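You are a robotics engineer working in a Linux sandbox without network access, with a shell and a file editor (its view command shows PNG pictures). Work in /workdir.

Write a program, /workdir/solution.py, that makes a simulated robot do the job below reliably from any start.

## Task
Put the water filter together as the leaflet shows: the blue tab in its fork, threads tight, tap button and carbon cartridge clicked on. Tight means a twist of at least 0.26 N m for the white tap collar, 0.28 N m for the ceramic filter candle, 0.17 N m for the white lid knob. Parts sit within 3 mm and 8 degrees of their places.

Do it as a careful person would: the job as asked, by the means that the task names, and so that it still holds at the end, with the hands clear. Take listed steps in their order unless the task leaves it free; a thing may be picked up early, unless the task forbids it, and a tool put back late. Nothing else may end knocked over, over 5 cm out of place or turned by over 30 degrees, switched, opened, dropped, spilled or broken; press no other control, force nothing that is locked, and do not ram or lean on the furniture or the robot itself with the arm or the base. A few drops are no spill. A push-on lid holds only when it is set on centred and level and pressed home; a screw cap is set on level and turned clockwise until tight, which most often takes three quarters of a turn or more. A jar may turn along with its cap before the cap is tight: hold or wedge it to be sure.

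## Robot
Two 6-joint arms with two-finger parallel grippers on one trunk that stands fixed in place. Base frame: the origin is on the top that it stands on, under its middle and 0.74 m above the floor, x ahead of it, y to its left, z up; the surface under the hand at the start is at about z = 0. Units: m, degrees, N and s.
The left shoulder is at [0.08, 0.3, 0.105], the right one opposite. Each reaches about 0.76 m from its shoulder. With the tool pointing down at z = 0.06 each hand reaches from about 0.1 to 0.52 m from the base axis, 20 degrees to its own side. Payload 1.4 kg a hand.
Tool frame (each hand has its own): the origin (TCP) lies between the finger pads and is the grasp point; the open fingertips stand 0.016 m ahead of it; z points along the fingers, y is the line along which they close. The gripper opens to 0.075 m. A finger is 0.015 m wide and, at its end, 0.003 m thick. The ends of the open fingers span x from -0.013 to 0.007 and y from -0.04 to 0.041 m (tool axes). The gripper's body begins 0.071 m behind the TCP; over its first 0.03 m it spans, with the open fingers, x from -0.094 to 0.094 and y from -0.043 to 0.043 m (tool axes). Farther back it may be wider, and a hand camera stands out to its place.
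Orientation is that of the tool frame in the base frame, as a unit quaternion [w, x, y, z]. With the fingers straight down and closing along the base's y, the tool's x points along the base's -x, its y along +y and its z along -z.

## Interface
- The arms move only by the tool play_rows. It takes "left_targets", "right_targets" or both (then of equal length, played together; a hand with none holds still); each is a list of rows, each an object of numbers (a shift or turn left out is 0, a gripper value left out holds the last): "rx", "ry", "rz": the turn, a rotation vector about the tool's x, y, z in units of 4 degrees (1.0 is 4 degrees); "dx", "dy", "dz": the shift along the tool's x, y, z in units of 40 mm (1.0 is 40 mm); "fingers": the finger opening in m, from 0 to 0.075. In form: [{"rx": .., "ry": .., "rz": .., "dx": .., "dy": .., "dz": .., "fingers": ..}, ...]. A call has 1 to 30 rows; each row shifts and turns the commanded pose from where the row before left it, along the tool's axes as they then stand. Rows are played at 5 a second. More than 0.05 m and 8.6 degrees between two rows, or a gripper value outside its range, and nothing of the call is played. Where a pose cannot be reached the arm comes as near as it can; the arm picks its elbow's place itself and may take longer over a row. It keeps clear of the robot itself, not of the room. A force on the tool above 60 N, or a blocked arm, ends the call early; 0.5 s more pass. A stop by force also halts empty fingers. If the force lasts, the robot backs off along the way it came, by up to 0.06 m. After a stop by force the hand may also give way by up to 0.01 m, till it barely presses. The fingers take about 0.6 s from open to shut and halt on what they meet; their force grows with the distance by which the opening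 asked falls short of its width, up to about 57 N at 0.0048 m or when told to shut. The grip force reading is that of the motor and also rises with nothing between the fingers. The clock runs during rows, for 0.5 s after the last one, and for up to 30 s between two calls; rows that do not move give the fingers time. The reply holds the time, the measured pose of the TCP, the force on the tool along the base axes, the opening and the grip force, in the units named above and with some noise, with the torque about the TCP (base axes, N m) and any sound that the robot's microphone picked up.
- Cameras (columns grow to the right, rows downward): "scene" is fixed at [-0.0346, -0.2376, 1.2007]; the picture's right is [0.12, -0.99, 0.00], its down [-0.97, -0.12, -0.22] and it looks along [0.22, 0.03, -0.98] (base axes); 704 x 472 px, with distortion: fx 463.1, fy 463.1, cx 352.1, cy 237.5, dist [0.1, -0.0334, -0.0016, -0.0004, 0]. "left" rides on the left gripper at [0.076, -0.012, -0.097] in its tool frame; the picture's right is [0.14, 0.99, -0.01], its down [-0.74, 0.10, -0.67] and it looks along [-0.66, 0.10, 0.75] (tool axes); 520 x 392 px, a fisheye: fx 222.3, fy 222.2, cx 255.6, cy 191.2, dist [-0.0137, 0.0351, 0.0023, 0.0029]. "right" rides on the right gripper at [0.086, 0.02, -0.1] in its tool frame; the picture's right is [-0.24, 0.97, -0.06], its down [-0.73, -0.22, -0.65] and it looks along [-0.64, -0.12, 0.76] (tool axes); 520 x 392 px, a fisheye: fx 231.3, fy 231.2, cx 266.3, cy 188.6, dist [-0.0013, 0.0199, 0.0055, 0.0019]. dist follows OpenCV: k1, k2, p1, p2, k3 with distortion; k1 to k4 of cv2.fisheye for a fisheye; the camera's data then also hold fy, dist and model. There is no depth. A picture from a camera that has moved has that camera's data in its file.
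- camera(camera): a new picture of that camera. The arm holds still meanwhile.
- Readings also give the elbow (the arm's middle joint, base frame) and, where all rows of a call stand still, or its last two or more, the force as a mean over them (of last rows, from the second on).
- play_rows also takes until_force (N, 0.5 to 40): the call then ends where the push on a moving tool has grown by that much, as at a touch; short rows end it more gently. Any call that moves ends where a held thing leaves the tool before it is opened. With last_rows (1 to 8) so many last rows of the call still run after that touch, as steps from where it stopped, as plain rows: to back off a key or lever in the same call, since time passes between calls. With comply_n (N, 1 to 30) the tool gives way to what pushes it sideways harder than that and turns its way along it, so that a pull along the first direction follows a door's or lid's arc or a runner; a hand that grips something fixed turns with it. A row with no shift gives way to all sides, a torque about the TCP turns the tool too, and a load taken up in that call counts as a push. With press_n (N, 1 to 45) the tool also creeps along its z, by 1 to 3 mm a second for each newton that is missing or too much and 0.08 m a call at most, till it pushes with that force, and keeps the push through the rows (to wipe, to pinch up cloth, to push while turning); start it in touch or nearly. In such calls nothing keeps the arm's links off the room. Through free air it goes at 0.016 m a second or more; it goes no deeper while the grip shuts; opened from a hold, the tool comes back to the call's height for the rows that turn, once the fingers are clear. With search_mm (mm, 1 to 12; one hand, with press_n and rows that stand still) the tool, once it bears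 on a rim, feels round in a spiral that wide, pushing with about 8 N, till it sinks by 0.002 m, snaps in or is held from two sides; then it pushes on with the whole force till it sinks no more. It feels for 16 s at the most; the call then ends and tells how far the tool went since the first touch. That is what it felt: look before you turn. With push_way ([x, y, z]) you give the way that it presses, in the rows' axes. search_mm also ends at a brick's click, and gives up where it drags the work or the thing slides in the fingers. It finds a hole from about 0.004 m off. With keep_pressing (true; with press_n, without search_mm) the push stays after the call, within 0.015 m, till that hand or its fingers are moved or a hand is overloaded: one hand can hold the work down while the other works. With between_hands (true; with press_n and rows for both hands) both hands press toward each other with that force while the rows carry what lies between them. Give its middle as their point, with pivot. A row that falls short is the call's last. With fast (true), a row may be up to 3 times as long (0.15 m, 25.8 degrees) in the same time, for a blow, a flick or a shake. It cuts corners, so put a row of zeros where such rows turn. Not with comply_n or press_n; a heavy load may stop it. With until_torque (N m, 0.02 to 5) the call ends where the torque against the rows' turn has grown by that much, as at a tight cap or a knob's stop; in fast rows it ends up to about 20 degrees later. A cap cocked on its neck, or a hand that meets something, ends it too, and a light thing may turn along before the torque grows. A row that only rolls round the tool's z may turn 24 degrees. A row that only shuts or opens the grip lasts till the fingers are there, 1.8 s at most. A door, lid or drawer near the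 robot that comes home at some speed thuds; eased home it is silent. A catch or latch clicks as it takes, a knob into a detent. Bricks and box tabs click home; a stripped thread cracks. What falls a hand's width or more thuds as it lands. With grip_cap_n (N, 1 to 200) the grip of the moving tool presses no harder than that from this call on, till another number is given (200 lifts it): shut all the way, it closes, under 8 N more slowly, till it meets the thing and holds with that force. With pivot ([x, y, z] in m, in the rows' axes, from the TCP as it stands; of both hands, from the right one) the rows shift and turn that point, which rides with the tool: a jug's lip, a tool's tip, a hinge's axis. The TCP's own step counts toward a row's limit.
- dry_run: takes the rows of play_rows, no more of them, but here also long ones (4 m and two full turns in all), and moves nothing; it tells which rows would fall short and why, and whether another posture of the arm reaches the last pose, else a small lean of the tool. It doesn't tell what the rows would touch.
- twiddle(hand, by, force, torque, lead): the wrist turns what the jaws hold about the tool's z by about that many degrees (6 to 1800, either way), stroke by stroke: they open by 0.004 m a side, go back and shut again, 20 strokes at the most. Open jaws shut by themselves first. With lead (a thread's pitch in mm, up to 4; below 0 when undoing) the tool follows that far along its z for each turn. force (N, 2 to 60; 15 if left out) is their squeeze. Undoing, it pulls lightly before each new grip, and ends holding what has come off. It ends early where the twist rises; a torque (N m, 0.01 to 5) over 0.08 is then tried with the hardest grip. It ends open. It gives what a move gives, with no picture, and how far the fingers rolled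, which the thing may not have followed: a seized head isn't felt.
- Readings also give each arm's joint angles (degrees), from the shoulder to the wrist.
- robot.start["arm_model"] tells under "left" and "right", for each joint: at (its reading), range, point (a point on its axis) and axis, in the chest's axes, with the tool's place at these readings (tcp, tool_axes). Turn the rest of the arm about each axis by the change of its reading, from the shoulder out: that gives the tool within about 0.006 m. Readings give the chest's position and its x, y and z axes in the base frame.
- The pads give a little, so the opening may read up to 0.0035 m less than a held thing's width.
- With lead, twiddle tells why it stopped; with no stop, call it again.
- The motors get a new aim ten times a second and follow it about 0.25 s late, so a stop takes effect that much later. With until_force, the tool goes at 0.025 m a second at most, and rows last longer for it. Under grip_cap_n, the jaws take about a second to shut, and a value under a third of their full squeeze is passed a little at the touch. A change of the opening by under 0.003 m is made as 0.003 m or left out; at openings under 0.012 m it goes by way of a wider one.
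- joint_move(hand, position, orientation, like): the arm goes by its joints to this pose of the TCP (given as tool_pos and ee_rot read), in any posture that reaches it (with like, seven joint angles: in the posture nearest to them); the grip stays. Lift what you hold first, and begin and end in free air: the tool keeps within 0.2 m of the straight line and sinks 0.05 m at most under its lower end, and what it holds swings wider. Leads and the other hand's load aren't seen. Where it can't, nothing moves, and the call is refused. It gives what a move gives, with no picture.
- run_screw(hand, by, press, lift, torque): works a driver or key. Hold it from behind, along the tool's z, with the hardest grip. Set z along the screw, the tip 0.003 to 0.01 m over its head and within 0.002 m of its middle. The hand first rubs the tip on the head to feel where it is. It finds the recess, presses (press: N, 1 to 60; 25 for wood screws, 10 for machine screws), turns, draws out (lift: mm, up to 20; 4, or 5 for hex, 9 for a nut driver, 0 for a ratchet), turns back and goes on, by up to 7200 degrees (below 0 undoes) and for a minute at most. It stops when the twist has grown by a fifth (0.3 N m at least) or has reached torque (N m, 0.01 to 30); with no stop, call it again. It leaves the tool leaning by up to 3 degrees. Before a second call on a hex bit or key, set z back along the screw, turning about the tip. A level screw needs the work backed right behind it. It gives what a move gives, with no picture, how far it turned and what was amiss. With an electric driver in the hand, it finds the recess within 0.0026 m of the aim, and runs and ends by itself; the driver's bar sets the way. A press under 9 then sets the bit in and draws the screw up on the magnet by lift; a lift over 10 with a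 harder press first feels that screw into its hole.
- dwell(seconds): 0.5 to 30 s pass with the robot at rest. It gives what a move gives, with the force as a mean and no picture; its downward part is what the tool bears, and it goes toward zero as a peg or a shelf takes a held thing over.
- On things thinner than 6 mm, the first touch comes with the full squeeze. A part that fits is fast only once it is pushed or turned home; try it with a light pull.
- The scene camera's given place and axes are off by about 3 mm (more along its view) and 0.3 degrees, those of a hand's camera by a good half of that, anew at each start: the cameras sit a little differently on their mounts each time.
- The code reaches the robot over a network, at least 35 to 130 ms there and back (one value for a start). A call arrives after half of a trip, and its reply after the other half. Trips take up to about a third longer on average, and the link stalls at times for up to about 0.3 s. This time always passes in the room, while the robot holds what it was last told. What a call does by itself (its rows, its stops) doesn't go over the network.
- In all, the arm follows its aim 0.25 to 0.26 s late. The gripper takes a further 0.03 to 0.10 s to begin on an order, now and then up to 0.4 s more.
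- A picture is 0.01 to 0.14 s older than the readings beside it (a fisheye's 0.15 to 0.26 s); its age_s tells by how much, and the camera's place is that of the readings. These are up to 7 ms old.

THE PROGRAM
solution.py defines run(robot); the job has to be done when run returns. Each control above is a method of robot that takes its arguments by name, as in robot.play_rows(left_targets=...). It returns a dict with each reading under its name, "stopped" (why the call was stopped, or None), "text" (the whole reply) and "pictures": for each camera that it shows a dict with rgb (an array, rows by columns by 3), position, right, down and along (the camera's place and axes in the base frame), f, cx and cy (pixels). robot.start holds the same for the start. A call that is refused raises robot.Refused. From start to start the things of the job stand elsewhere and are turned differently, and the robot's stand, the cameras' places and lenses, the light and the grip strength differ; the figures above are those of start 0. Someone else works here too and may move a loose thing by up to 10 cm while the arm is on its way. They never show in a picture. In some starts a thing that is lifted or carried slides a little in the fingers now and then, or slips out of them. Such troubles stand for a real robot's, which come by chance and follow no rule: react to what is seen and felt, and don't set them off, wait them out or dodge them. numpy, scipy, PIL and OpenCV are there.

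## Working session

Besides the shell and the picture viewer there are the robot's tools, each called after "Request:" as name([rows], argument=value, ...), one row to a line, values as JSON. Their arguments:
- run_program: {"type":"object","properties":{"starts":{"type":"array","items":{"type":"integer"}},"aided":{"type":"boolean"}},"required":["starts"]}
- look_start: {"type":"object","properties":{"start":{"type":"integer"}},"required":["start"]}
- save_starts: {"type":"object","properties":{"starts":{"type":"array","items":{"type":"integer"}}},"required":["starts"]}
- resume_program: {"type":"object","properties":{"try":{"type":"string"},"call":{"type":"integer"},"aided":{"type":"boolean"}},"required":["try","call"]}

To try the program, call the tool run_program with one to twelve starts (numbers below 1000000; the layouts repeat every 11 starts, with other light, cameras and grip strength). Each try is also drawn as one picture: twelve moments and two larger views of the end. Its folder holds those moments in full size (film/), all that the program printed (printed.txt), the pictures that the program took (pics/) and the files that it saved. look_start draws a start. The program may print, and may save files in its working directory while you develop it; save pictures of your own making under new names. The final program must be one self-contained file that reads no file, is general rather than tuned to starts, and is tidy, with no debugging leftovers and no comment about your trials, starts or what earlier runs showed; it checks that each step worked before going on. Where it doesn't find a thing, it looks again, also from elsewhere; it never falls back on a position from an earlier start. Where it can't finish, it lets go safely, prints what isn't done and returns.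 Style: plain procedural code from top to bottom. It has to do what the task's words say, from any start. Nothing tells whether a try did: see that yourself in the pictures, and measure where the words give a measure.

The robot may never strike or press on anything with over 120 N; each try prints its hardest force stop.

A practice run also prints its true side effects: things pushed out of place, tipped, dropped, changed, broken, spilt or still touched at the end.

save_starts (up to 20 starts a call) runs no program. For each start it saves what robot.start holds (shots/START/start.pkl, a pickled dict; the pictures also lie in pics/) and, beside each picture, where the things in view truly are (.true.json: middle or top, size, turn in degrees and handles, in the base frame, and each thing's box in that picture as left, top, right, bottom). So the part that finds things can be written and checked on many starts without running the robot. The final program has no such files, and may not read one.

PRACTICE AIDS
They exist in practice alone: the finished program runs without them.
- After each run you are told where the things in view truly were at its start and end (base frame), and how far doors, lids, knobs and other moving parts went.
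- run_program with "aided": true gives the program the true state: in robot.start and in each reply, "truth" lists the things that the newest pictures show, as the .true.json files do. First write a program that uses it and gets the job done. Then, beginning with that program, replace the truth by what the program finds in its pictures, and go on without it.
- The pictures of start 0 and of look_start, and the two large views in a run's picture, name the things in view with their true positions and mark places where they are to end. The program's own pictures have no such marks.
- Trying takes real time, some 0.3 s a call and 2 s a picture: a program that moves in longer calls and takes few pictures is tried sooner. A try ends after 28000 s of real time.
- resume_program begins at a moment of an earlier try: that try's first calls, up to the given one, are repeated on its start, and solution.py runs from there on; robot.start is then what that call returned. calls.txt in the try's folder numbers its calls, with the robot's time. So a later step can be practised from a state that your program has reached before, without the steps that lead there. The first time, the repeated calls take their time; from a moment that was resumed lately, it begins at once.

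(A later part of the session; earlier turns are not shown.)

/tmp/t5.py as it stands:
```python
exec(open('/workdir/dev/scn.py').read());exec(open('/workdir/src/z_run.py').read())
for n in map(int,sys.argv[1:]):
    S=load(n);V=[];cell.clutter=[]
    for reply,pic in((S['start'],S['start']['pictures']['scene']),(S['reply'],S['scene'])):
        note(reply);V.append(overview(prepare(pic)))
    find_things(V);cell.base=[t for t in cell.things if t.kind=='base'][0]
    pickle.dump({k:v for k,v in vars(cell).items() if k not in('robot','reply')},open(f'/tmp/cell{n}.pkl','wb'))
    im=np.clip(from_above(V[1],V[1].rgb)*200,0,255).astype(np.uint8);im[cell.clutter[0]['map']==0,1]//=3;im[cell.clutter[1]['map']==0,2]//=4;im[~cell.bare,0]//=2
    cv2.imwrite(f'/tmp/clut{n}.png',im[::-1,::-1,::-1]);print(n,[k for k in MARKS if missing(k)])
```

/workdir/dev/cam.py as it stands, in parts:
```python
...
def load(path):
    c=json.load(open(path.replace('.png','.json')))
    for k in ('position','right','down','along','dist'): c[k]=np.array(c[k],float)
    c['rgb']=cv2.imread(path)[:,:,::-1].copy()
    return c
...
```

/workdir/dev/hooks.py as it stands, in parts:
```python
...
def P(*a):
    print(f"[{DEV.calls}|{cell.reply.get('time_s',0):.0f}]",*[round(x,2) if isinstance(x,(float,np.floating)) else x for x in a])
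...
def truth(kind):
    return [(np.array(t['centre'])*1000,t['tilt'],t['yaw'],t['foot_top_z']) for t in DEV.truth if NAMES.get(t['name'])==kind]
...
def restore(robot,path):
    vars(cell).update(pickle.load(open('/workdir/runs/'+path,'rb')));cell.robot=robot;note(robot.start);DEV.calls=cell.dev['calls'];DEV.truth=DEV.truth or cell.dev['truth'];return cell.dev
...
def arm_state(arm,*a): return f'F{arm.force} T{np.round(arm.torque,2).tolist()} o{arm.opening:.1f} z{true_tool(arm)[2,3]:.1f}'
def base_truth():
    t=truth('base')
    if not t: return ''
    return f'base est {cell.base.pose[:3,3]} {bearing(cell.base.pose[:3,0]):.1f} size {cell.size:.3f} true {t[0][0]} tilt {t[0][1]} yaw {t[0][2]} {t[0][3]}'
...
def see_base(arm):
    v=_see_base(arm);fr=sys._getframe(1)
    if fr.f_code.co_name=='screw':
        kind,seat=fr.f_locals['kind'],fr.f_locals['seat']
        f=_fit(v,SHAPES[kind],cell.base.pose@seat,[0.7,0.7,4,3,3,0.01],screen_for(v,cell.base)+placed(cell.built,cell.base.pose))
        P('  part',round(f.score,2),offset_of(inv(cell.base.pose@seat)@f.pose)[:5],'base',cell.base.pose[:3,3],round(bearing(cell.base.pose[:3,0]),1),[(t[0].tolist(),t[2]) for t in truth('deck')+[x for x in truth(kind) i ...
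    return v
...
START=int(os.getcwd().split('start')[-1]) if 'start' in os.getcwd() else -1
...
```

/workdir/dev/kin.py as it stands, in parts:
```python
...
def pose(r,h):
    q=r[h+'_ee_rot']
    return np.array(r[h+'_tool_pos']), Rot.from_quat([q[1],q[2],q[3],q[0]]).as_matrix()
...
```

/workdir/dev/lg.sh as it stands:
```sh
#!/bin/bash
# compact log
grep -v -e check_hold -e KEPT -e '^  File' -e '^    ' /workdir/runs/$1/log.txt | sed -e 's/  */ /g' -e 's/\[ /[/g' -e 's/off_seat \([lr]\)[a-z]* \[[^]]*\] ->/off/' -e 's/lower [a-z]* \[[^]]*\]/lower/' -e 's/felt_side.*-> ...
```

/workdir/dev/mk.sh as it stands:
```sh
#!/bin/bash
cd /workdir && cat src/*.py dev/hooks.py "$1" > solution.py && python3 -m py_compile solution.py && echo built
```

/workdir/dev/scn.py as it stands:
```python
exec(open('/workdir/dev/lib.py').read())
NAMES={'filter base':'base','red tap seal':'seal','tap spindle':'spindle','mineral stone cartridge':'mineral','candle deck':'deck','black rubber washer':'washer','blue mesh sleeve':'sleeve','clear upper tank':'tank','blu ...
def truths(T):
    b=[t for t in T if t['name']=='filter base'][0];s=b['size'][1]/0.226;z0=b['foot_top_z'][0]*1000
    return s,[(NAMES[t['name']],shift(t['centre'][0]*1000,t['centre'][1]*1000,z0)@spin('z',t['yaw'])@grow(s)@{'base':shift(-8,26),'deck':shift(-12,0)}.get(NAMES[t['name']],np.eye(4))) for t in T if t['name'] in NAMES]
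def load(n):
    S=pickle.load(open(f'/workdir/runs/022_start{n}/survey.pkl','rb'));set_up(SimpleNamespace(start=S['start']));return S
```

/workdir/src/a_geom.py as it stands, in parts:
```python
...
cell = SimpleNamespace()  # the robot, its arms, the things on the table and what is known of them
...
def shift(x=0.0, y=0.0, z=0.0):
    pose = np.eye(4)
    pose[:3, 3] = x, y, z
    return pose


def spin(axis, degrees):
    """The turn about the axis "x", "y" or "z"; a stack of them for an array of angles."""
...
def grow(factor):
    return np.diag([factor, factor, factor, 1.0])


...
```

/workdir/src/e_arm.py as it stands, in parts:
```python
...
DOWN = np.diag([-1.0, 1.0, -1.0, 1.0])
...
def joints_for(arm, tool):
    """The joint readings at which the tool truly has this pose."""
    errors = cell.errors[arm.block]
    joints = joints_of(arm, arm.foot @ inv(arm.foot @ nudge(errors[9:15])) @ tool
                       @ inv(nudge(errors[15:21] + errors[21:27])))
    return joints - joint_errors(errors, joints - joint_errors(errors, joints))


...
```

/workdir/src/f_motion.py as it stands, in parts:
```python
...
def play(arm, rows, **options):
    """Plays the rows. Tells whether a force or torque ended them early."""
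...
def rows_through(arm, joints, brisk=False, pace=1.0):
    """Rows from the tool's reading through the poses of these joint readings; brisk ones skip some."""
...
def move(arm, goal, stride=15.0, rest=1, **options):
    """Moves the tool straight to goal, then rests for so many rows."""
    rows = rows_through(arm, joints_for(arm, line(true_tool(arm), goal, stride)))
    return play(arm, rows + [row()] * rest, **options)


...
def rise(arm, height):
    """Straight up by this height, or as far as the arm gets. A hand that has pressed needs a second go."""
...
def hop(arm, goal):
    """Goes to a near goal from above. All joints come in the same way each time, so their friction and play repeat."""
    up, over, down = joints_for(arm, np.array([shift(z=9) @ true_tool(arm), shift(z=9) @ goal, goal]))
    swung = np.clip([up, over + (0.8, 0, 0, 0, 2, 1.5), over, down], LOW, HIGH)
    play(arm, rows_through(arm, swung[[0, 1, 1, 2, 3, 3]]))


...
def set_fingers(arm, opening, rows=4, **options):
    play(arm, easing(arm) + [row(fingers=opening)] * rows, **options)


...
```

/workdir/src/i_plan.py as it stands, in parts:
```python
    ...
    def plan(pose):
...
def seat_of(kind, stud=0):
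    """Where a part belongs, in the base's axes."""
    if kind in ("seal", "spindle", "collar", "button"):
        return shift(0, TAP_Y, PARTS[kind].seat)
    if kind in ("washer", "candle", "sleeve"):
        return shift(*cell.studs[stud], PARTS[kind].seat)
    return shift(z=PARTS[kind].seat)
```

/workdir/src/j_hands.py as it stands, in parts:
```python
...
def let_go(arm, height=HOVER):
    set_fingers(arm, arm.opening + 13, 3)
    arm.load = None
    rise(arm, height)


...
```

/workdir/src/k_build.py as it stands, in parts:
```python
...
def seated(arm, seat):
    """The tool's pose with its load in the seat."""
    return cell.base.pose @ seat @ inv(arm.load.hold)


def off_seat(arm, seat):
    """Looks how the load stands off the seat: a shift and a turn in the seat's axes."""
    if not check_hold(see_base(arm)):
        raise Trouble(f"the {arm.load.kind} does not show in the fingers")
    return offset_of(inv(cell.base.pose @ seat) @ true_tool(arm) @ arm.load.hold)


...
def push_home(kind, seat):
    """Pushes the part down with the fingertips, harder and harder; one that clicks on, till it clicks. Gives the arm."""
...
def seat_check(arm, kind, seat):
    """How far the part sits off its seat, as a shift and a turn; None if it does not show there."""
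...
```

```bash
cd /workdir && for s in 5 0 1; do echo "## $s"; sed -e 's/  */ /g' -e 's/array//g' runs/037_start$s/log.txt | grep -v -e '^ File' -e '^ ' | cut -c1-150 | tail -n +4; done
```

```text
## 5
[18|61] go_above seal[ 482. -211. -5.] plan(right w0 t40 10>170 sFalse m23) -> True
[18|61] KEPT a.pkl
[21|66] lower right [ 477. -212. 11.3] 3 -> 0.1 F[-2.5 0.2 4.9] T[-0.03, 0.01, -0.06] o42.0 z11.3
[22|67] grip F[-2. -0.1 0.7] T[-0.06, 0.03, -0.01] o23.0 z11.4 0.3
[25|73] check_hold view -> fit(0.40 v3.5) slid [ 0. 0. 0. -0. 0. 0.]
[25|73] off_seat right [ 0. -124.1 71.5] -> [-9. -5.1 22.1 -0.3 18.9 0.2]
[27|77] check_hold view -> fit(0.63 v1.9) slid [ 0. 0. 0. 0. -0. 0.]
[27|77] off_seat right [ 0. -124.1 71.5] -> [ 2.1 4.1 32.3 0.5 -1.9 -0.3]
[29|80] check_hold view -> fit(0.60 v2.8) slid [ 0. -0. 0. 0. -0. 0.]
[29|80] off_seat right [ 0. -124.1 71.5] -> [-0.1 1.9 33.1 1.4 -4.3 0.4]
[31|82] check_hold view -> fit(0.63 v3.1) slid [ 0. -0. 0. -0. -0. 0.]
[31|82] off_seat right [ 0. -124.1 71.5] -> [-2.3 1.3 34.1 1.6 -4.3 0. ]
[32|85] KEPT b.pkl
[33|86] 17 F[1.1 0.8 2. ] T[-0.03, 0.04, 0.04] o23.0 z75.3 0.1
[34|86] check_hold view -> fit(0.65 v3.6) slid [ 0. 0. 0. -0. -0. 0.]
[34|86] off_seat right [ 0. -124.1 71.5] -> [-2.6 2. 29.6 2. -4.4 0.5]
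[34|86] [(([ 476., -212., -6.]), 0, -125.0, [-0.008, -0.003])]
[35|88] 14 F[-1.8 -2.1 0.7] T[0.05, 0.0, 0.01] o23.0 z67.2 0.6
[36|88] check_hold view -> fit(0.64 v4.9) slid [-0.6 0.1 5.3 1. -2. 0.2]
[36|88] off_seat right [ 0. -124.1 71.5] -> [ 7.9 3.4 26.3 1.9 -4.2 0.6]
[36|88] [(([ 476., -212., -6.]), 0, -125.0, [-0.008, -0.003])]
[37|91] 11 F[-1. 1.8 5. ] T[0.03, 0.02, -0.05] o23.8 z64.3 4.1
[38|91] check_hold view -> fit(0.57 v2.7) slid [-0. 0. 0. 0. -0. 0.]
[38|91] off_seat right [ 0. -124.1 71.5] -> [ 6. 4.1 26.4 0.6 -4.4 0.6]
[38|91] [(([ 476., -212., -6.]), 0, -125.0, [-0.008, -0.003])]
[39|94] 7 F[-5.3 -3.1 12.5] T[-0.09, -0.11, -0.09] o24.0 z60.3 6.4
[40|94] check_hold view -> fit(0.57 v3.1) slid [-0.5 -0.4 2.9 1.5 -1.1 0.1]
[40|94] off_seat right [ 0. -124.1 71.5] -> [ 8.5 4. 25. 1.4 -3.9 0.8]
[40|94] [(([ 476., -212., -6.]), 0, -125.0, [-0.008, -0.003])]
[41|98] 3 F[-3.1 2.5 17. ] T[-0.07, -0.1, 0.02] o24.8 z50.7 9.4
[42|98] check_hold view -> fit(0.59 v3.5) slid [-0.7 -0.5 3.2 1.8 -1.4 0.2]
[42|98] off_seat right [ 0. -124.1 71.5] -> [12.4 2.9 14.2 0.8 -4.2 0.7]
[42|98] [(([ 476., -212., -6.]), 0, -125.0, [-0.008, -0.003])]
[46|103] [(([ 476., -212., -6.]), 0, -125.0, [-0.008, -0.003])] base est [381.3 235.8 -4.7] -97.9 size 0.883 true [355. 222. 49.] tilt 0 yaw -88.0 [-0
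real 144 cpu 38 {'play_rows': [16, 39, 68], 'camera': [17, 16, 0], 'play_rows+press': [1, 1, 2], 'play_rows+load': [12, 26, 34]}
## 0
[25|71] go_above seal[ 334. -497. 1.] plan(right w0 t20 -30>100 sFalse m30) -> True
[25|71] KEPT a.pkl
[30|78] lower right [ 333.5 -496.7 18.5] 3 -> 0.1 F[-0.3 0.1 2.2] T[-0.06, 0.05, 0.0] o45.9 z18.6
[31|80] grip F[-1.1 1.2 2.6] T[-0.05, 0.0, 0.02] o27.4 z18.7 0.2
[34|84] check_hold view -> fit(0.79 v3.4) slid [-1.8 0.2 -3.5 0.4 0.5 -0. ]
[34|84] off_seat right [ 0. -124.1 71.5] -> [-2.2 -0.2 26.5 -0.1 0.4 -0. ]
[36|86] check_hold view -> fit(0.77 v3.4) slid [-1.9 0.1 -3.6 0.3 0.3 -0. ]
[36|86] off_seat right [ 0. -124.1 71.5] -> [-1.1 0.9 24.2 -0.2 0.1 0.2]
[38|88] check_hold view -> fit(0.77 v3.5) slid [-1.7 0.1 -3.7 0.3 -0.3 -0. ]
[38|88] off_seat right [ 0. -124.1 71.5] -> [-0.2 -0.1 21.2 0. -0.9 -0. ]
[38|88] KEPT b.pkl
[39|90] 17 F[-1.9 -0.4 -0.3] T[0.02, 0.0, 0.04] o27.4 z109.9 0.7
[40|90] check_hold view -> fit(0.76 v3.9) slid [-2.4 -0.1 -3.8 0.6 2.5 -0. ]
[40|90] off_seat right [ 0. -124.1 71.5] -> [-0. -1. 17. 0.4 2.8 0.2]
[40|90] [(([ 301., -201., 91.]), 3, -117.0, [0.088, 0.095])]
[41|92] 14 F[1.9 1.1 1.3] T[0.03, 0.03, 0.02] o27.4 z106.1 0.4
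[42|92] check_hold view -> fit(0.72 v2.2) slid [-1.3 -0.7 -0.9 0.1 3.5 -0. ]
[42|92] off_seat right [ 0. -124.1 71.5] -> [ 1.2 -1. 16.2 -0.7 0.9 -0.2]
[42|92] [(([ 300., -201., 91.]), 4, -117.0, [0.088, 0.095])]
[43|94] 11 F[1.8 0.4 0.9] T[-0.04, 0.03, 0.0] o27.4 z101.6 0.7
[44|94] check_hold view -> fit(0.71 v2.5) slid [ 1.1 -0.7 2. -0.1 1.3 0. ]
[44|94] off_seat right [ 0. -124.1 71.5] -> [ 3.3 -0.8 14.8 -0.4 -2.2 -0. ]
[44|94] [(([ 300., -201., 91.]), 4, -117.0, [0.087, 0.095])]
[45|96] 7 F[ 0.7 -2.1 1.1] T[0.03, 0.0, 0.0] o27.4 z94.8 1.5
[46|96] check_hold view -> fit(0.61 v4.3) slid [-0. 0. 0. 0. 0. -0.]
[46|96] off_seat right [ 0. -124.1 71.5] -> [-0.8 -2. 17.1 -0.3 -2.7 -0.1]
[46|96] [(([ 300., -202., 91.]), 7, -117.0, [0.086, 0.097])]
[47|98] 3 F[-3.7 -4.3 23.5] T[0.32, 0.09, 0.04] o28.2 z86.5 4.6
[48|98] check_hold view -> fit(0.38 v3.0) slid [ 1.8 1.1 2.1 -0.2 -1.4 -0. ]
[48|98] off_seat right [ 0. -124.1 71.5] -> [ 2.3 -2.4 13.6 -0.5 -2.3 -0.2]
[48|98] [(([ 300., -202., 92.]), 20, -119.0, [0.082, 0.101])]
[52|103] [(([ 299., -201., 89.]), 26, -123.0, [0.077, 0.1])] base est [ 424.1 -181.8 0.2] -81.8 size 1.002 true [ 398. -195. 64.] tilt 0 yaw -83.0 [0.
real 151 cpu 37 {'play_rows': [23, 49, 80], 'camera': [18, 17, 0], 'play_rows+press': [1, 1, 1], 'play_rows+load': [10, 23, 21]}
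## 1
[20|58] go_above seal[ 399. -523. -4.] plan(right w0 t20 -30>100 sFalse m28) -> True
[20|58] KEPT a.pkl
[24|64] lower right [ 399. -522.8 13.2] 3 -> 0.2 F[-0.1 0.2 1. ] T[0.02, 0.03, -0.02] o45.0 z13.5
[25|65] grip F[-1.3 0.8 0.2] T[0.01, 0.0, 0.0] o25.2 z12.6 0.9
[28|71] check_hold view -> fit(0.69 v1.2) slid [ 0.7 0.6 0.1 0.1 -0. -0.1]
[28|71] off_seat right [ 0. -124.1 71.5] -> [ 5.4 0.6 34.1 0.3 -0.1 -0.7]
[30|74] check_hold view -> fit(0.68 v1.1) slid [ 0.2 -0.5 0.4 0. 0.3 0.1]
[30|74] off_seat right [ 0. -124.1 71.5] -> [-2.4 -2.6 24.3 -0.5 0.4 0.2]
[32|76] check_hold view -> fit(0.67 v0.6) slid [ 0.4 0.1 0.3 0.3 0.4 -0. ]
[32|76] off_seat right [ 0. -124.1 71.5] -> [-0.5 0.7 20.5 0.2 0. 0.3]
[34|78] check_hold view -> fit(0.67 v0.9) slid [ 0.1 -0.5 0.5 -0.1 0.7 0.1]
[34|78] off_seat right [ 0. -124.1 71.5] -> [-0.9 -0.3 20. -0.3 0. -0. ]
[35|80] KEPT b.pkl
[36|82] 17 F[0.2 0.4 1.8] T[-0.02, 0.0, 0.03] o25.2 z100.0 0.8
[37|82] check_hold view -> fit(0.69 v2.4) slid [ 1.3 1.2 0.9 0.6 0.5 -0.1]
[37|82] off_seat right [ 0. -124.1 71.5] -> [ 1.6 1.6 17.3 0.9 -0. -0.3]
[37|82] [(([277., -74., 83.]), 2, -117.0, [0.08, 0.086])]
[38|84] 14 F[0.1 1.5 2. ] T[-0.05, 0.02, 0.01] o25.2 z97.5 1.1
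[39|84] check_hold view -> fit(0.69 v2.8) slid [ 2.1 0.7 2.1 0.1 0. -0.1]
[39|84] off_seat right [ 0. -124.1 71.5] -> [ 2.1 1.8 16. 0.5 -0.8 0.1]
[39|84] [(([277., -74., 83.]), 7, -120.0, [0.078, 0.088])]
[40|85] 11 F[-0.9 -1.4 -0.6] T[0.03, 0.05, 0.04] o28.1 z93.0 19.7
[41|85] check_hold view -> fit(0.54 v2.7) slid [ 1.8 -0.4 1.9 -0.1 1. 0. ]
[41|85] off_seat right [ 0. -124.1 71.5] -> [ 1.7 2.6 12. 0.3 0.5 0.2]
[41|85] [(([276., -74., 81.]), 19, -123.0, [0.072, 0.091])]
[42|87] 7 F[2.2 1.8 2.1] T[0.0, 0.05, 0.01] o28.6 z89.5 22.2
[43|87] check_hold view -> fit(0.49 v2.6) slid [ 1.9 -0.4 2. -0.2 -0. 0. ]
[43|87] off_seat right [ 0. -124.1 71.5] -> [ 1.3 -0.4 7.1 -0.1 -1.2 -0. ]
[43|87] [(([276., -75., 77.]), 19, -123.0, [0.068, 0.087])]
[44|89] 3 F[-0.4 1.3 10.4] T[0.01, 0.01, -0.05] o28.6 z87.3 22.5
[45|89] check_hold view -> fit(0.50 v2.8) slid [ 2. -0.3 1.8 -0.2 0.3 0. ]
[45|89] off_seat right [ 0. -124.1 71.5] -> [ 1.9 -0.4 5.8 -0.1 -0.6 -0.2]
[45|89] [(([276., -75., 77.]), 19, -123.0, [0.067, 0.086])]
[49|94] [(([276., -75., 77.]), 19, -123.0, [0.067, 0.086])] base est [398.9 -77.9 -4.5] -92.0 size 0.993 true [375. -85. 55.] tilt 0 yaw -92.0 [-0.009
real 140 cpu 33 {'play_rows': [18, 37, 66], 'camera': [18, 17, 0], 'play_rows+press': [1, 2, 1], 'play_rows+load': [12, 28, 27]}
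```

View /workdir/runs/037_start1/fits01.jpg

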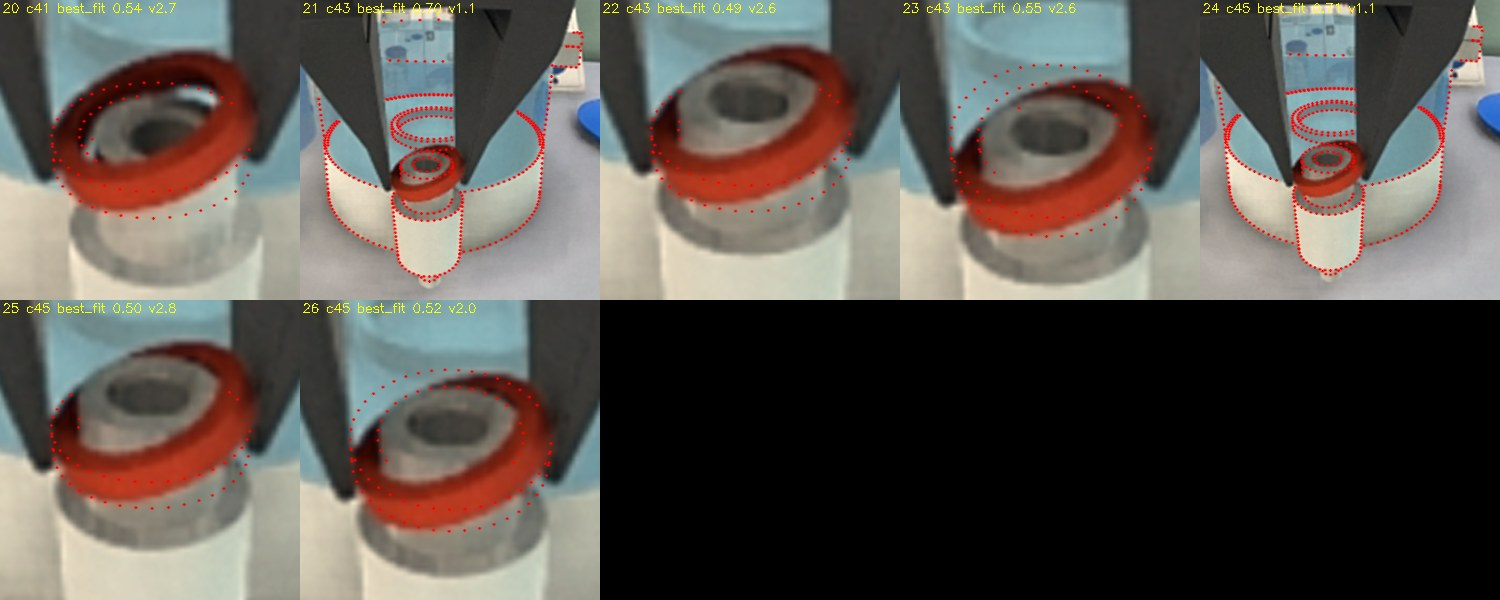

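```bash
cd /workdir && cat > exp/e29.py <<'E'
def experiment(robot):
    d=restore(robot,f'037_start{START}/b.pkl');plan=SimpleNamespace(**d['plan']);arm=[a for a in cell.arms if a.name==plan.arm][0]
    RUN=int(os.getcwd().split('/')[-1][:3])
    seat0=seat_of('seal');seat=seat0@spin('z',plan.put)
    dx,dy=[(0,0),(2,0),(0,-2),(-2,1)][RUN%4]
    P('offset',dx,dy)
    hop(arm,shift(z=19.5*cell.size)@seated(arm,seat@shift(dx,dy)))
    move(arm,shift(z=17*cell.size)@seated(arm,seat@shift(dx,dy)),3.0)
    off_seat(arm,seat);P(truth('seal'))
    cell.things.remove(arm.load)
    let_go(arm,10)
    see_base(arm);P('released',truth('seal'))
    def tips(x,y,height): return cell.base.pose@seat@shift(x,y,17+height)@grow(1/cell.size)@spin('y',-plan.tilt)@DOWN@shift(-6.5,0,-15.6)
    set_fingers(arm,0,3)
    hop(arm,tips(-1.5,0,2));see_base(arm);P('in',arm_state(arm),truth('seal'))
    a=np.radians(np.arange(0,600,30));r=np.minimum(a/np.pi*6+3,9.5)
    play(arm,rows_through(arm,joints_for(arm,np.array([tips(x-1.5,y,1.5) for x,y in zip(r*np.cos(a),r*np.sin(a))]))))
    P(arm_state(arm))
    rise(arm,15);see_base(arm);P('swept',truth('seal'))
    push_home('seal',seat0);seat_check(arm,'seal',seat0);P(truth('seal'),base_truth())
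E
dev/mk.sh exp/e29.py
```

```text
built
```

Request:
resume_program(try="037_start1", call=35, aided=true)

```text
start 1: the program ran to its end; ended at 96 s after 12 calls; force stops 0; side effects: none; picture: runs/038_start1/film.png
truly, at the start (base frame, m): filter base middle [0.375, -0.085, 0.055], turned -92.0 degrees; red tap seal middle [0.402, -0.522, -0.007], turned -153.0 degrees; tap spindle middle [0.152, 0.049, 0.021], turned 112.0 degrees; mineral stone cartridge middle [0.315, 0.079, 0.011], turned -59.0 degrees; candle deck middle [0.494, 0.333, 0.013], turned -74.0 degrees; black rubber washer middle [0.318, -0.426, -0.007], turned -156.0 degrees; blue mesh sleeve middle [0.539, 0.001, 0.025], turned -160.0 degrees; black rubber washer middle [0.121, 0.121, -0.007], turned 76.0 degrees; blue mesh sleeve middle [0.228, -0.465, 0.025], turned 158.0 degrees; black rubber washer middle [0.189, -0.243, -0.007], turned 2.0 degrees; blue mesh sleeve middle [0.496, -0.498, 0.025], turned 3.0 degrees; clear upper tank middle [0.477, 0.133, 0.049], turned -70.0 degrees; blue filter lid middle [0.481, -0.332, 0.014], turned -141.0 degrees; white tap collar middle [0.118, 0.215, 0.001], turned 51.0 degrees; blue tap button middle [0.26, 0.262, 0.0], turned -105.0 degrees; black carbon cartridge middle [0.263, 0.35, 0.005], turned 139.0 degrees
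truly, at the end (base frame, m): filter base middle [0.375, -0.085, 0.055], turned -92.0 degrees; red tap seal middle [0.277, -0.075, 0.082], turned -98.0 degrees; tap spindle middle [0.152, 0.049, 0.021], turned 112.0 degrees; mineral stone cartridge middle [0.315, 0.079, 0.011], turned -59.0 degrees; candle deck middle [0.494, 0.333, 0.013], turned -74.0 degrees; black rubber washer middle [0.318, -0.426, -0.007], turned -156.0 degrees; blue mesh sleeve middle [0.539, 0.001, 0.025], turned -160.0 degrees; black rubber washer middle [0.121, 0.121, -0.007], turned 76.0 degrees; blue mesh sleeve middle [0.228, -0.465, 0.025], turned 158.0 degrees; black rubber washer middle [0.189, -0.243, -0.007], turned 2.0 degrees; blue mesh sleeve middle [0.496, -0.498, 0.025], turned 3.0 degrees; clear upper tank middle [0.477, 0.133, 0.049], turned -70.0 degrees; blue filter lid middle [0.481, -0.332, 0.014], turned -141.0 degrees; white tap collar middle [0.118, 0.215, 0.001], turned 51.0 degrees; blue tap button middle [0.26, 0.262, 0.0], turned -105.0 degrees; black carbon cartridge middle [0.263, 0.35, 0.005], turned 139.0 degrees
Trouble('no hand gets there')
```

Request:
resume_program(try="037_start1", call=35, aided=true)

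```text
start 1: the program ran to its end; ended at 96 s after 12 calls; force stops 0; side effects: none; picture: runs/039_start1/film.png
truly, at the start (base frame, m): filter base middle [0.375, -0.085, 0.055], turned -92.0 degrees; red tap seal middle [0.402, -0.522, -0.007], turned -153.0 degrees; tap spindle middle [0.152, 0.049, 0.021], turned 112.0 degrees; mineral stone cartridge middle [0.315, 0.079, 0.011], turned -59.0 degrees; candle deck middle [0.494, 0.333, 0.013], turned -74.0 degrees; black rubber washer middle [0.318, -0.426, -0.007], turned -156.0 degrees; blue mesh sleeve middle [0.539, 0.001, 0.025], turned -160.0 degrees; black rubber washer middle [0.121, 0.121, -0.007], turned 76.0 degrees; blue mesh sleeve middle [0.228, -0.465, 0.025], turned 158.0 degrees; black rubber washer middle [0.189, -0.243, -0.007], turned 2.0 degrees; blue mesh sleeve middle [0.496, -0.498, 0.025], turned 3.0 degrees; clear upper tank middle [0.477, 0.133, 0.049], turned -70.0 degrees; blue filter lid middle [0.481, -0.332, 0.014], turned -141.0 degrees; white tap collar middle [0.118, 0.215, 0.001], turned 51.0 degrees; blue tap button middle [0.26, 0.262, 0.0], turned -105.0 degrees; black carbon cartridge middle [0.263, 0.35, 0.005], turned 139.0 degrees
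truly, at the end (base frame, m): filter base middle [0.375, -0.085, 0.055], turned -92.0 degrees; red tap seal middle [0.277, -0.075, 0.081], turned -107.0 degrees; tap spindle middle [0.152, 0.049, 0.021], turned 112.0 degrees; mineral stone cartridge middle [0.315, 0.079, 0.011], turned -59.0 degrees; candle deck middle [0.494, 0.333, 0.013], turned -74.0 degrees; black rubber washer middle [0.318, -0.426, -0.007], turned -156.0 degrees; blue mesh sleeve middle [0.539, 0.001, 0.025], turned -160.0 degrees; black rubber washer middle [0.121, 0.121, -0.007], turned 76.0 degrees; blue mesh sleeve middle [0.228, -0.465, 0.025], turned 158.0 degrees; black rubber washer middle [0.189, -0.243, -0.007], turned 2.0 degrees; blue mesh sleeve middle [0.496, -0.498, 0.025], turned 3.0 degrees; clear upper tank middle [0.477, 0.133, 0.049], turned -70.0 degrees; blue filter lid middle [0.481, -0.332, 0.014], turned -141.0 degrees; white tap collar middle [0.118, 0.215, 0.001], turned 51.0 degrees; blue tap button middle [0.26, 0.262, 0.0], turned -105.0 degrees; black carbon cartridge middle [0.263, 0.35, 0.005], turned 139.0 degrees
Trouble('no hand gets there')
```

Request:
resume_program(try="037_start1", call=35, aided=true)

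```text
start 1: the program ran to its end; ended at 96 s after 12 calls; force stops 0; side effects: none; picture: runs/040_start1/film.png
truly, at the start (base frame, m): filter base middle [0.375, -0.085, 0.055], turned -92.0 degrees; red tap seal middle [0.402, -0.522, -0.007], turned -153.0 degrees; tap spindle middle [0.152, 0.049, 0.021], turned 112.0 degrees; mineral stone cartridge middle [0.315, 0.079, 0.011], turned -59.0 degrees; candle deck middle [0.494, 0.333, 0.013], turned -74.0 degrees; black rubber washer middle [0.318, -0.426, -0.007], turned -156.0 degrees; blue mesh sleeve middle [0.539, 0.001, 0.025], turned -160.0 degrees; black rubber washer middle [0.121, 0.121, -0.007], turned 76.0 degrees; blue mesh sleeve middle [0.228, -0.465, 0.025], turned 158.0 degrees; black rubber washer middle [0.189, -0.243, -0.007], turned 2.0 degrees; blue mesh sleeve middle [0.496, -0.498, 0.025], turned 3.0 degrees; clear upper tank middle [0.477, 0.133, 0.049], turned -70.0 degrees; blue filter lid middle [0.481, -0.332, 0.014], turned -141.0 degrees; white tap collar middle [0.118, 0.215, 0.001], turned 51.0 degrees; blue tap button middle [0.26, 0.262, 0.0], turned -105.0 degrees; black carbon cartridge middle [0.263, 0.35, 0.005], turned 139.0 degrees
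truly, at the end (base frame, m): filter base middle [0.375, -0.085, 0.055], turned -92.0 degrees; red tap seal middle [0.278, -0.075, 0.082], turned -103.0 degrees; tap spindle middle [0.152, 0.049, 0.021], turned 112.0 degrees; mineral stone cartridge middle [0.315, 0.079, 0.011], turned -59.0 degrees; candle deck middle [0.494, 0.333, 0.013], turned -74.0 degrees; black rubber washer middle [0.318, -0.426, -0.007], turned -156.0 degrees; blue mesh sleeve middle [0.539, 0.001, 0.025], turned -160.0 degrees; black rubber washer middle [0.121, 0.121, -0.007], turned 76.0 degrees; blue mesh sleeve middle [0.228, -0.465, 0.025], turned 158.0 degrees; black rubber washer middle [0.189, -0.243, -0.007], turned 2.0 degrees; blue mesh sleeve middle [0.496, -0.498, 0.025], turned 3.0 degrees; clear upper tank middle [0.477, 0.133, 0.049], turned -70.0 degrees; blue filter lid middle [0.481, -0.332, 0.014], turned -141.0 degrees; white tap collar middle [0.118, 0.215, 0.001], turned 51.0 degrees; blue tap button middle [0.26, 0.262, 0.0], turned -105.0 degrees; black carbon cartridge middle [0.263, 0.35, 0.005], turned 139.0 degrees
Trouble('no hand gets there')
```

Request:
resume_program(try="037_start1", call=35, aided=true)

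```text
start 1: the program ran to its end; ended at 96 s after 12 calls; force stops 0; side effects: none; picture: runs/041_start1/film.png
truly, at the start (base frame, m): filter base middle [0.375, -0.085, 0.055], turned -92.0 degrees; red tap seal middle [0.402, -0.522, -0.007], turned -153.0 degrees; tap spindle middle [0.152, 0.049, 0.021], turned 112.0 degrees; mineral stone cartridge middle [0.315, 0.079, 0.011], turned -59.0 degrees; candle deck middle [0.494, 0.333, 0.013], turned -74.0 degrees; black rubber washer middle [0.318, -0.426, -0.007], turned -156.0 degrees; blue mesh sleeve middle [0.539, 0.001, 0.025], turned -160.0 degrees; black rubber washer middle [0.121, 0.121, -0.007], turned 76.0 degrees; blue mesh sleeve middle [0.228, -0.465, 0.025], turned 158.0 degrees; black rubber washer middle [0.189, -0.243, -0.007], turned 2.0 degrees; blue mesh sleeve middle [0.496, -0.498, 0.025], turned 3.0 degrees; clear upper tank middle [0.477, 0.133, 0.049], turned -70.0 degrees; blue filter lid middle [0.481, -0.332, 0.014], turned -141.0 degrees; white tap collar middle [0.118, 0.215, 0.001], turned 51.0 degrees; blue tap button middle [0.26, 0.262, 0.0], turned -105.0 degrees; black carbon cartridge middle [0.263, 0.35, 0.005], turned 139.0 degrees
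truly, at the end (base frame, m): filter base middle [0.375, -0.085, 0.055], turned -92.0 degrees; red tap seal middle [0.277, -0.075, 0.079], turned -97.0 degrees; tap spindle middle [0.152, 0.049, 0.021], turned 112.0 degrees; mineral stone cartridge middle [0.315, 0.079, 0.011], turned -59.0 degrees; candle deck middle [0.494, 0.333, 0.013], turned -74.0 degrees; black rubber washer middle [0.318, -0.426, -0.007], turned -156.0 degrees; blue mesh sleeve middle [0.539, 0.001, 0.025], turned -160.0 degrees; black rubber washer middle [0.121, 0.121, -0.007], turned 76.0 degrees; blue mesh sleeve middle [0.228, -0.465, 0.025], turned 158.0 degrees; black rubber washer middle [0.189, -0.243, -0.007], turned 2.0 degrees; blue mesh sleeve middle [0.496, -0.498, 0.025], turned 3.0 degrees; clear upper tank middle [0.477, 0.133, 0.049], turned -70.0 degrees; blue filter lid middle [0.481, -0.332, 0.014], turned -141.0 degrees; white tap collar middle [0.118, 0.215, 0.001], turned 51.0 degrees; blue tap button middle [0.26, 0.262, 0.0], turned -105.0 degrees; black carbon cartridge middle [0.263, 0.35, 0.005], turned 139.0 degrees
Trouble('no hand gets there')
```

```bash
cd /workdir && for s in 038 039 040 041; do echo "## $s"; dev/lg.sh ${s}_start1 150; done
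```

```text
## 038
[35|80] offset 0 -2
[38|83] off [0.9 0.2 17.3 0.8 0.5 -0.2]
[38|83] [(([277., -75., 83.]), 2, -114.0, [0.08, 0.086])]
[41|86] released [(([277., -76., 83.]), 3, -113.0, [0.079, 0.087])]
[44|90] in F[0.2 0.6 0.5] T[-0.05, 0.0, 0.0] o0.0 z103.8 [(([277., -76., 83.]), 3, -113.0, [0.079, 0.087])]
[45|95] F[1.3 1.8 0.9] T[-0.03, -0.03, -0.04] o0.0 z101.2
[47|96] swept [(([277., -75., 82.]), 9, -98.0, [0.077, 0.087])]
Traceback (most recent call last):
<run_path>.Trouble: no hand gets there
real 65 cpu 2 {'play_rows+load': [3, 5, 5], 'camera': [4, 2, 0], 'play_rows': [5, 8, 10]}
## 039
[35|80] offset -2 1
[38|83] off [-0.7 2.9 17.1 0.7 -1.7 -0. ]
[38|83] [(([275., -73., 83.]), 3, -115.0, [0.079, 0.087])]
[41|86] released [(([275., -73., 83.]), 3, -115.0, [0.079, 0.087])]
[44|90] in F[-0.1 0.4 0.3] T[-0.04, -0.01, 0.0] o0.0 z104.4 [(([275., -73., 83.]), 3, -115.0, [0.079, 0.087])]
[45|95] F[1.2 2.1 1.2] T[-0.02, -0.04, -0.04] o0.0 z101.2
[47|96] swept [(([277., -75., 81.]), 9, -107.0, [0.075, 0.087])]
Traceback (most recent call last):
<run_path>.Trouble: no hand gets there
real 19 cpu 2 {'play_rows+load': [3, 4, 5], 'camera': [4, 3, 0], 'play_rows': [5, 8, 11]}
## 040
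[35|80] offset 0 0
[38|83] off [0.1 0.6 17.9 0.1 1.3 0. ]
[38|83] [(([277., -73., 83.]), 3, -115.0, [0.08, 0.086])]
[41|86] released [(([277., -73., 83.]), 3, -115.0, [0.079, 0.086])]
[44|90] in F[-0.3 0.4 -0.3] T[-0.01, 0.02, 0.0] o0.0 z103.4 [(([277., -73., 83.]), 3, -115.0, [0.079, 0.086])]
[45|95] F[2.2 2.9 1.3] T[-0.01, -0.03, 0.0] o0.0 z101.1
[47|96] swept [(([278., -75., 82.]), 8, -103.0, [0.077, 0.088])]
Traceback (most recent call last):
<run_path>.Trouble: no hand gets there
real 20 cpu 2 {'play_rows+load': [3, 5, 5], 'camera': [4, 4, 0], 'play_rows': [5, 8, 10]}
## 041
[35|80] offset 2 0
[38|83] off [1.8 0.3 17.6 0.1 5.4 -0.1]
[38|83] [(([279., -73., 83.]), 6, -117.0, [0.078, 0.088])]
[41|86] released [(([279., -73., 83.]), 8, -114.0, [0.077, 0.088])]
[44|90] in F[-0.4 0.5 1.1] T[-0.05, -0.01, 0.01] o0.0 z104.3 [(([279., -73., 83.]), 8, -114.0, [0.077, 0.088])]
[45|95] F[0.6 2.4 1.5] T[-0.01, 0.03, -0.02] o0.0 z101.1
[47|96] swept [(([277., -75., 79.]), 20, -97.0, [0.07, 0.089])]
Traceback (most recent call last):
<run_path>.Trouble: no hand gets there
real 19 cpu 2 {'play_rows+load': [3, 4, 5], 'camera': [4, 4, 0], 'play_rows': [5, 7, 11]}
```

```bash
cd /workdir && cat > /tmp/v.py <<'E'
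import sys,glob,cv2,numpy as np
rows=[]
for r in sys.argv[1:]:
    ims=[cv2.resize(cv2.imread(f)[::-1,::-1][160:270,200:330],None,fx=2.8,fy=2.8,interpolation=cv2.INTER_CUBIC) for f in sorted(glob.glob(f'/workdir/runs/{r}/pics/*right.png'))[-4:]]
    rows.append(np.hstack(ims))
cv2.imwrite('/tmp/v.jpg',np.vstack(rows))
E
ls runs/038_start1/pics; python3 /tmp/v.py 038_start1 039_start1 041_start1; python3 - <<'E'
import json
for t in json.load(open('/workdir/shots/1/pics/000_scene.true.json'))[:3] if isinstance(json.load(open('/workdir/shots/1/pics/000_scene.true.json')),list) else [json.load(open('/workdir/shots/1/pics/000_scene.true.json'))]: print(str(t)[:900])
E
```

```text
048_right.json
048_right.png
051_right.json
051_right.png
055_right.json
055_right.png
059_right.json
059_right.png
{'time_s': 0.0, 'things': [{'name': 'filter base', 'centre': [0.375, -0.085, 0.055], 'size': [0.191, 0.226, 0.129], 'yaw': -92.0, 'tilt': 0, 'foot_top_z': [-0.009, 0.12], 'box': [281, 178, 364, 278]}, {'name': 'red tap seal', 'centre': [0.402, -0.522, -0.007], 'size': [0.03, 0.03, 0.005], 'yaw': -153.0, 'tilt': 0, 'foot_top_z': [-0.009, -0.004], 'box': [487, 180, 499, 192]}, {'name': 'tap spindle', 'centre': [0.152, 0.049, 0.021], 'size': [0.019, 0.019, 0.061], 'yaw': 112.0, 'tilt': 0, 'foot_top_z': [-0.009, 0.051], 'box': [288, 333, 296, 343]}, {'name': 'mineral stone cartridge', 'centre': [0.315, 0.079, 0.011], 'size': [0.055, 0.055, 0.04], 'yaw': -59.0, 'tilt': 0, 'foot_top_z': [-0.009, 0.03], 'box': [252, 263, 277, 289]}, {'name': 'candle deck', 'centre': [0.494, 0.333, 0.013], 'size': [0.198, 0.174, 0.045], 'yaw': -74.0, 'tilt': 0, 'foot_top_z': [-0.009, 0.036], 'box': [128, 212, 18
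```

View /tmp/v.jpg

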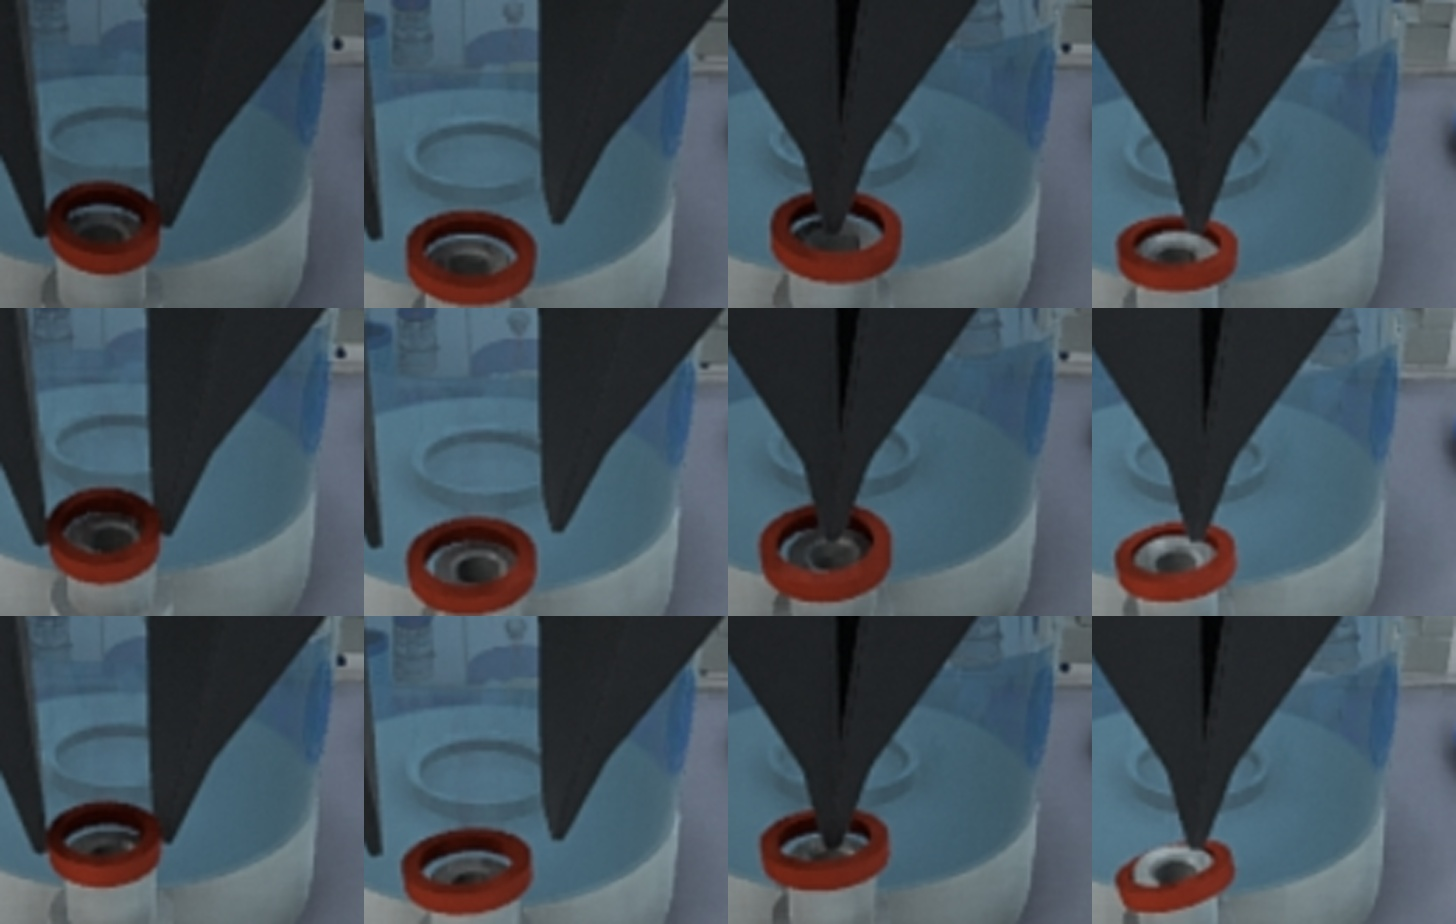

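```bash
cd /workdir && grep -l "left the tool" runs/*/log.txt runs/*/printed.txt; for f in $(grep -l "left the tool" runs/*/log.txt); do echo $f; grep -B3 -A3 "left the tool" $f | sed -e 's/  */ /g' | cut -c1-170; done; echo; for f in runs/*/log.txt; do echo -n "$(basename $(dirname $f)):$(grep -c '] grip' $f) "; done
```

```text
runs/036_start6/log.txt
runs/026_start6/printed.txt
runs/036_start6/log.txt
[39|113] go_above seal[173. 2. -0.] plan(right w0 t20 70>100 sFalse m28) -> True
[42|117] lower right [172.6 2. 16.8] 3 -> -0.1 F[-0.3 -0.3 2.6] T[0.05, 0.06, 0.02] o44.3 z16.7
[43|122] grip right seal 2.5 0 -> None F[-0.4 -0.2 4.8] T[-0.05, 0.04, -0.02] o27.3 z16.5
[44|122] >> stopped in row 3 (right hand): the held thing left the tool; the commanded pose is now the measured one | stopped in row 3 (right hand)=the held thing left th
seal: the seal slipped out of the fingers
Traceback (most recent call last):
 File "solution.py", line 1817, in run

030_start1:0 030_start4:0 031_start1:0 032_start1:0 033_start1:4 033_start2:3 033_start4:3 033_start7:2 034_start1:0 034_start2:0 034_start6:0 035_start2:4 035_start3:0 035_start4:4 035_start5:2 036_start0:0 036_start1:0 036_start5:0 036_start6:1 037_start0:1 037_start1:1 037_start5:1 037_start6:0 038_start1:0 039_start1:0 040_start1:0 041_start1:0 
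```

```bash
cd /workdir && grep -B8 -A6 "left the tool" runs/026_start6/printed.txt | sed -e 's/  */ /g' | cut -c1-220; grep -c "grip" runs/02*/printed.txt runs/01*/printed.txt | grep -v ":0"
```

```text
[617|969] twist right candle [398. -6.4 131.6] 110.0 -> True F[ 3.9 -2.9 6.4] T[-0.04, 0.17, 0.46] o26.4 z223.1
[621|973] seat_check right candle [ 22.6 39.1 135.8] -> [-0.5 0.8 2.4 -0.6 0.4 0. ]
[621|973] base est [361. 15.5 0.4] -89.9 size 0.966 true [335. 0. 61.] tilt 0 yaw -83.0 [-0.001, 0.124] [(array([399., -8., 178.]), 0, 132.0, [0.133, 0.223]), (array([500., 55., 17.]), 90, -113.0, [-0.001, 0.035]), (arra
[621|973] KEPT s11.pkl
[621|973] === STEP 11 ('candle', 1)
[621|973] next_carry candle [361. 59.1 131.6] -> (candle[ 136. -223. 18.] plan(left w0 t118 -24>0 sFalse m21) [380. 417.5 18.5])
[624|988] go_above candle[ 133. -224. 18.] plan(left w0 t118 -24>0 sFalse m21) -> True
[629|996] grip left candle 40 0 -> None F[ 0.9 -2. 1. ] T[-0.02, 0.02, 0.01] o35.7 z28.2
[630|996] >> stopped in row 3 (left hand): the held thing left the tool; the commanded pose is now the measured one | stopped in row 3 (left hand)=the held thing left the tool; the commanded pose is now the measured one
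[633|1006] check_hold view -> None slid [ 0. 0. 0. -0. -0. -0.]
[634|1010] press left 4 17 -> 28.3 F[0.1 0.1 1.3] T[-0.02, 0.0, 0.01] o0.0 z25.3
[635|1012] press left 4 4 -> 7.3 F[0.1 0.1 1. ] T[-0.03, 0.03, -0.01] o0.0 z18.0
[635|1012] lower left [380. 467.1 23.9] -> -5.9 F[0.1 0.1 1. ] T[-0.03, 0.03, -0.01] o0.0 z18.0
[638|1014] set_down left [380. 417.5 18.5] 0.0 -> None
[638|1014] next_carry candle [361. 59.1 131.6] -> (candle[380. 418. 18.] plan(left w0 t66 -12>110 s120.0 m30) None)
runs/023_start6/printed.txt:14
runs/024_start6/printed.txt:5
runs/025_start6/printed.txt:2
runs/026_start6/printed.txt:42
runs/027_start7/printed.txt:6
runs/029_start1/printed.txt:2
runs/029_start2/printed.txt:5
runs/029_start4/printed.txt:6
runs/029_start7/printed.txt:3
```

```bash
cd /workdir && cat /tmp/t3.py | head -40; (python3 /tmp/t5.py 0 1 2 3 4 5 & python3 /tmp/t5.py 6 7 8 9 10; wait); python3 - <<'E'
import json
for a,b in ((1,12),(0,11),(5,16)):
    A,B=[json.load(open(f'/workdir/shots/{n}/pics/000_scene.true.json'))['things'] for n in (a,b)]
    print([(x['centre'],y['centre'],x['size'][0],y['size'][0]) for x,y in zip(A[:3],B[:3])])
E
```

```text
exec(open('/workdir/dev/scn.py').read())
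ims=[];tags=[]
for n in (1,7):
    S=load(n)
    for reply,pic in((S['start'],S['start']['pictures']['scene']),(S['reply'],S['scene'])):
        note(reply);v=overview(prepare(pic));im=np.clip(v.rgb*200,0,255).astype(np.uint8);im[v.valid==0,0]//=2;ims.append(im);tags.append(n)
    print(v.pose[:3,3])
cell.size=0.97
for c in candidates(v,'candle'): print(c[:2],apply(c[2],(0,0,44)),bearing(c[2][:3,2]))
sheet(ims,tags,'/tmp/m.png',cols=2)
6 ['knob', 'carbon']
7 []
8 []
9 []
10 ['sleeve']
0 ['candle']
1 []
2 []
3 ['washer']
4 []
5 []
[([0.375, -0.085, 0.055], [0.375, -0.085, 0.055], 0.191, 0.191), ([0.402, -0.522, -0.007], [0.402, -0.522, -0.007], 0.03, 0.03), ([0.152, 0.049, 0.021], [0.152, 0.049, 0.021], 0.019, 0.019)]
[([0.398, -0.194, 0.064], [0.398, -0.194, 0.064], 0.191, 0.191), ([0.329, -0.494, 0.002], [0.329, -0.494, 0.002], 0.03, 0.03), ([0.161, 0.115, 0.03], [0.161, 0.115, 0.03], 0.019, 0.019)]
[([0.354, 0.237, 0.049], [0.354, 0.237, 0.049], 0.169, 0.169), ([0.479, -0.211, -0.006], [0.479, -0.211, -0.006], 0.026, 0.026), ([0.309, -0.053, 0.019], [0.309, -0.053, 0.019], 0.017, 0.017)]
```

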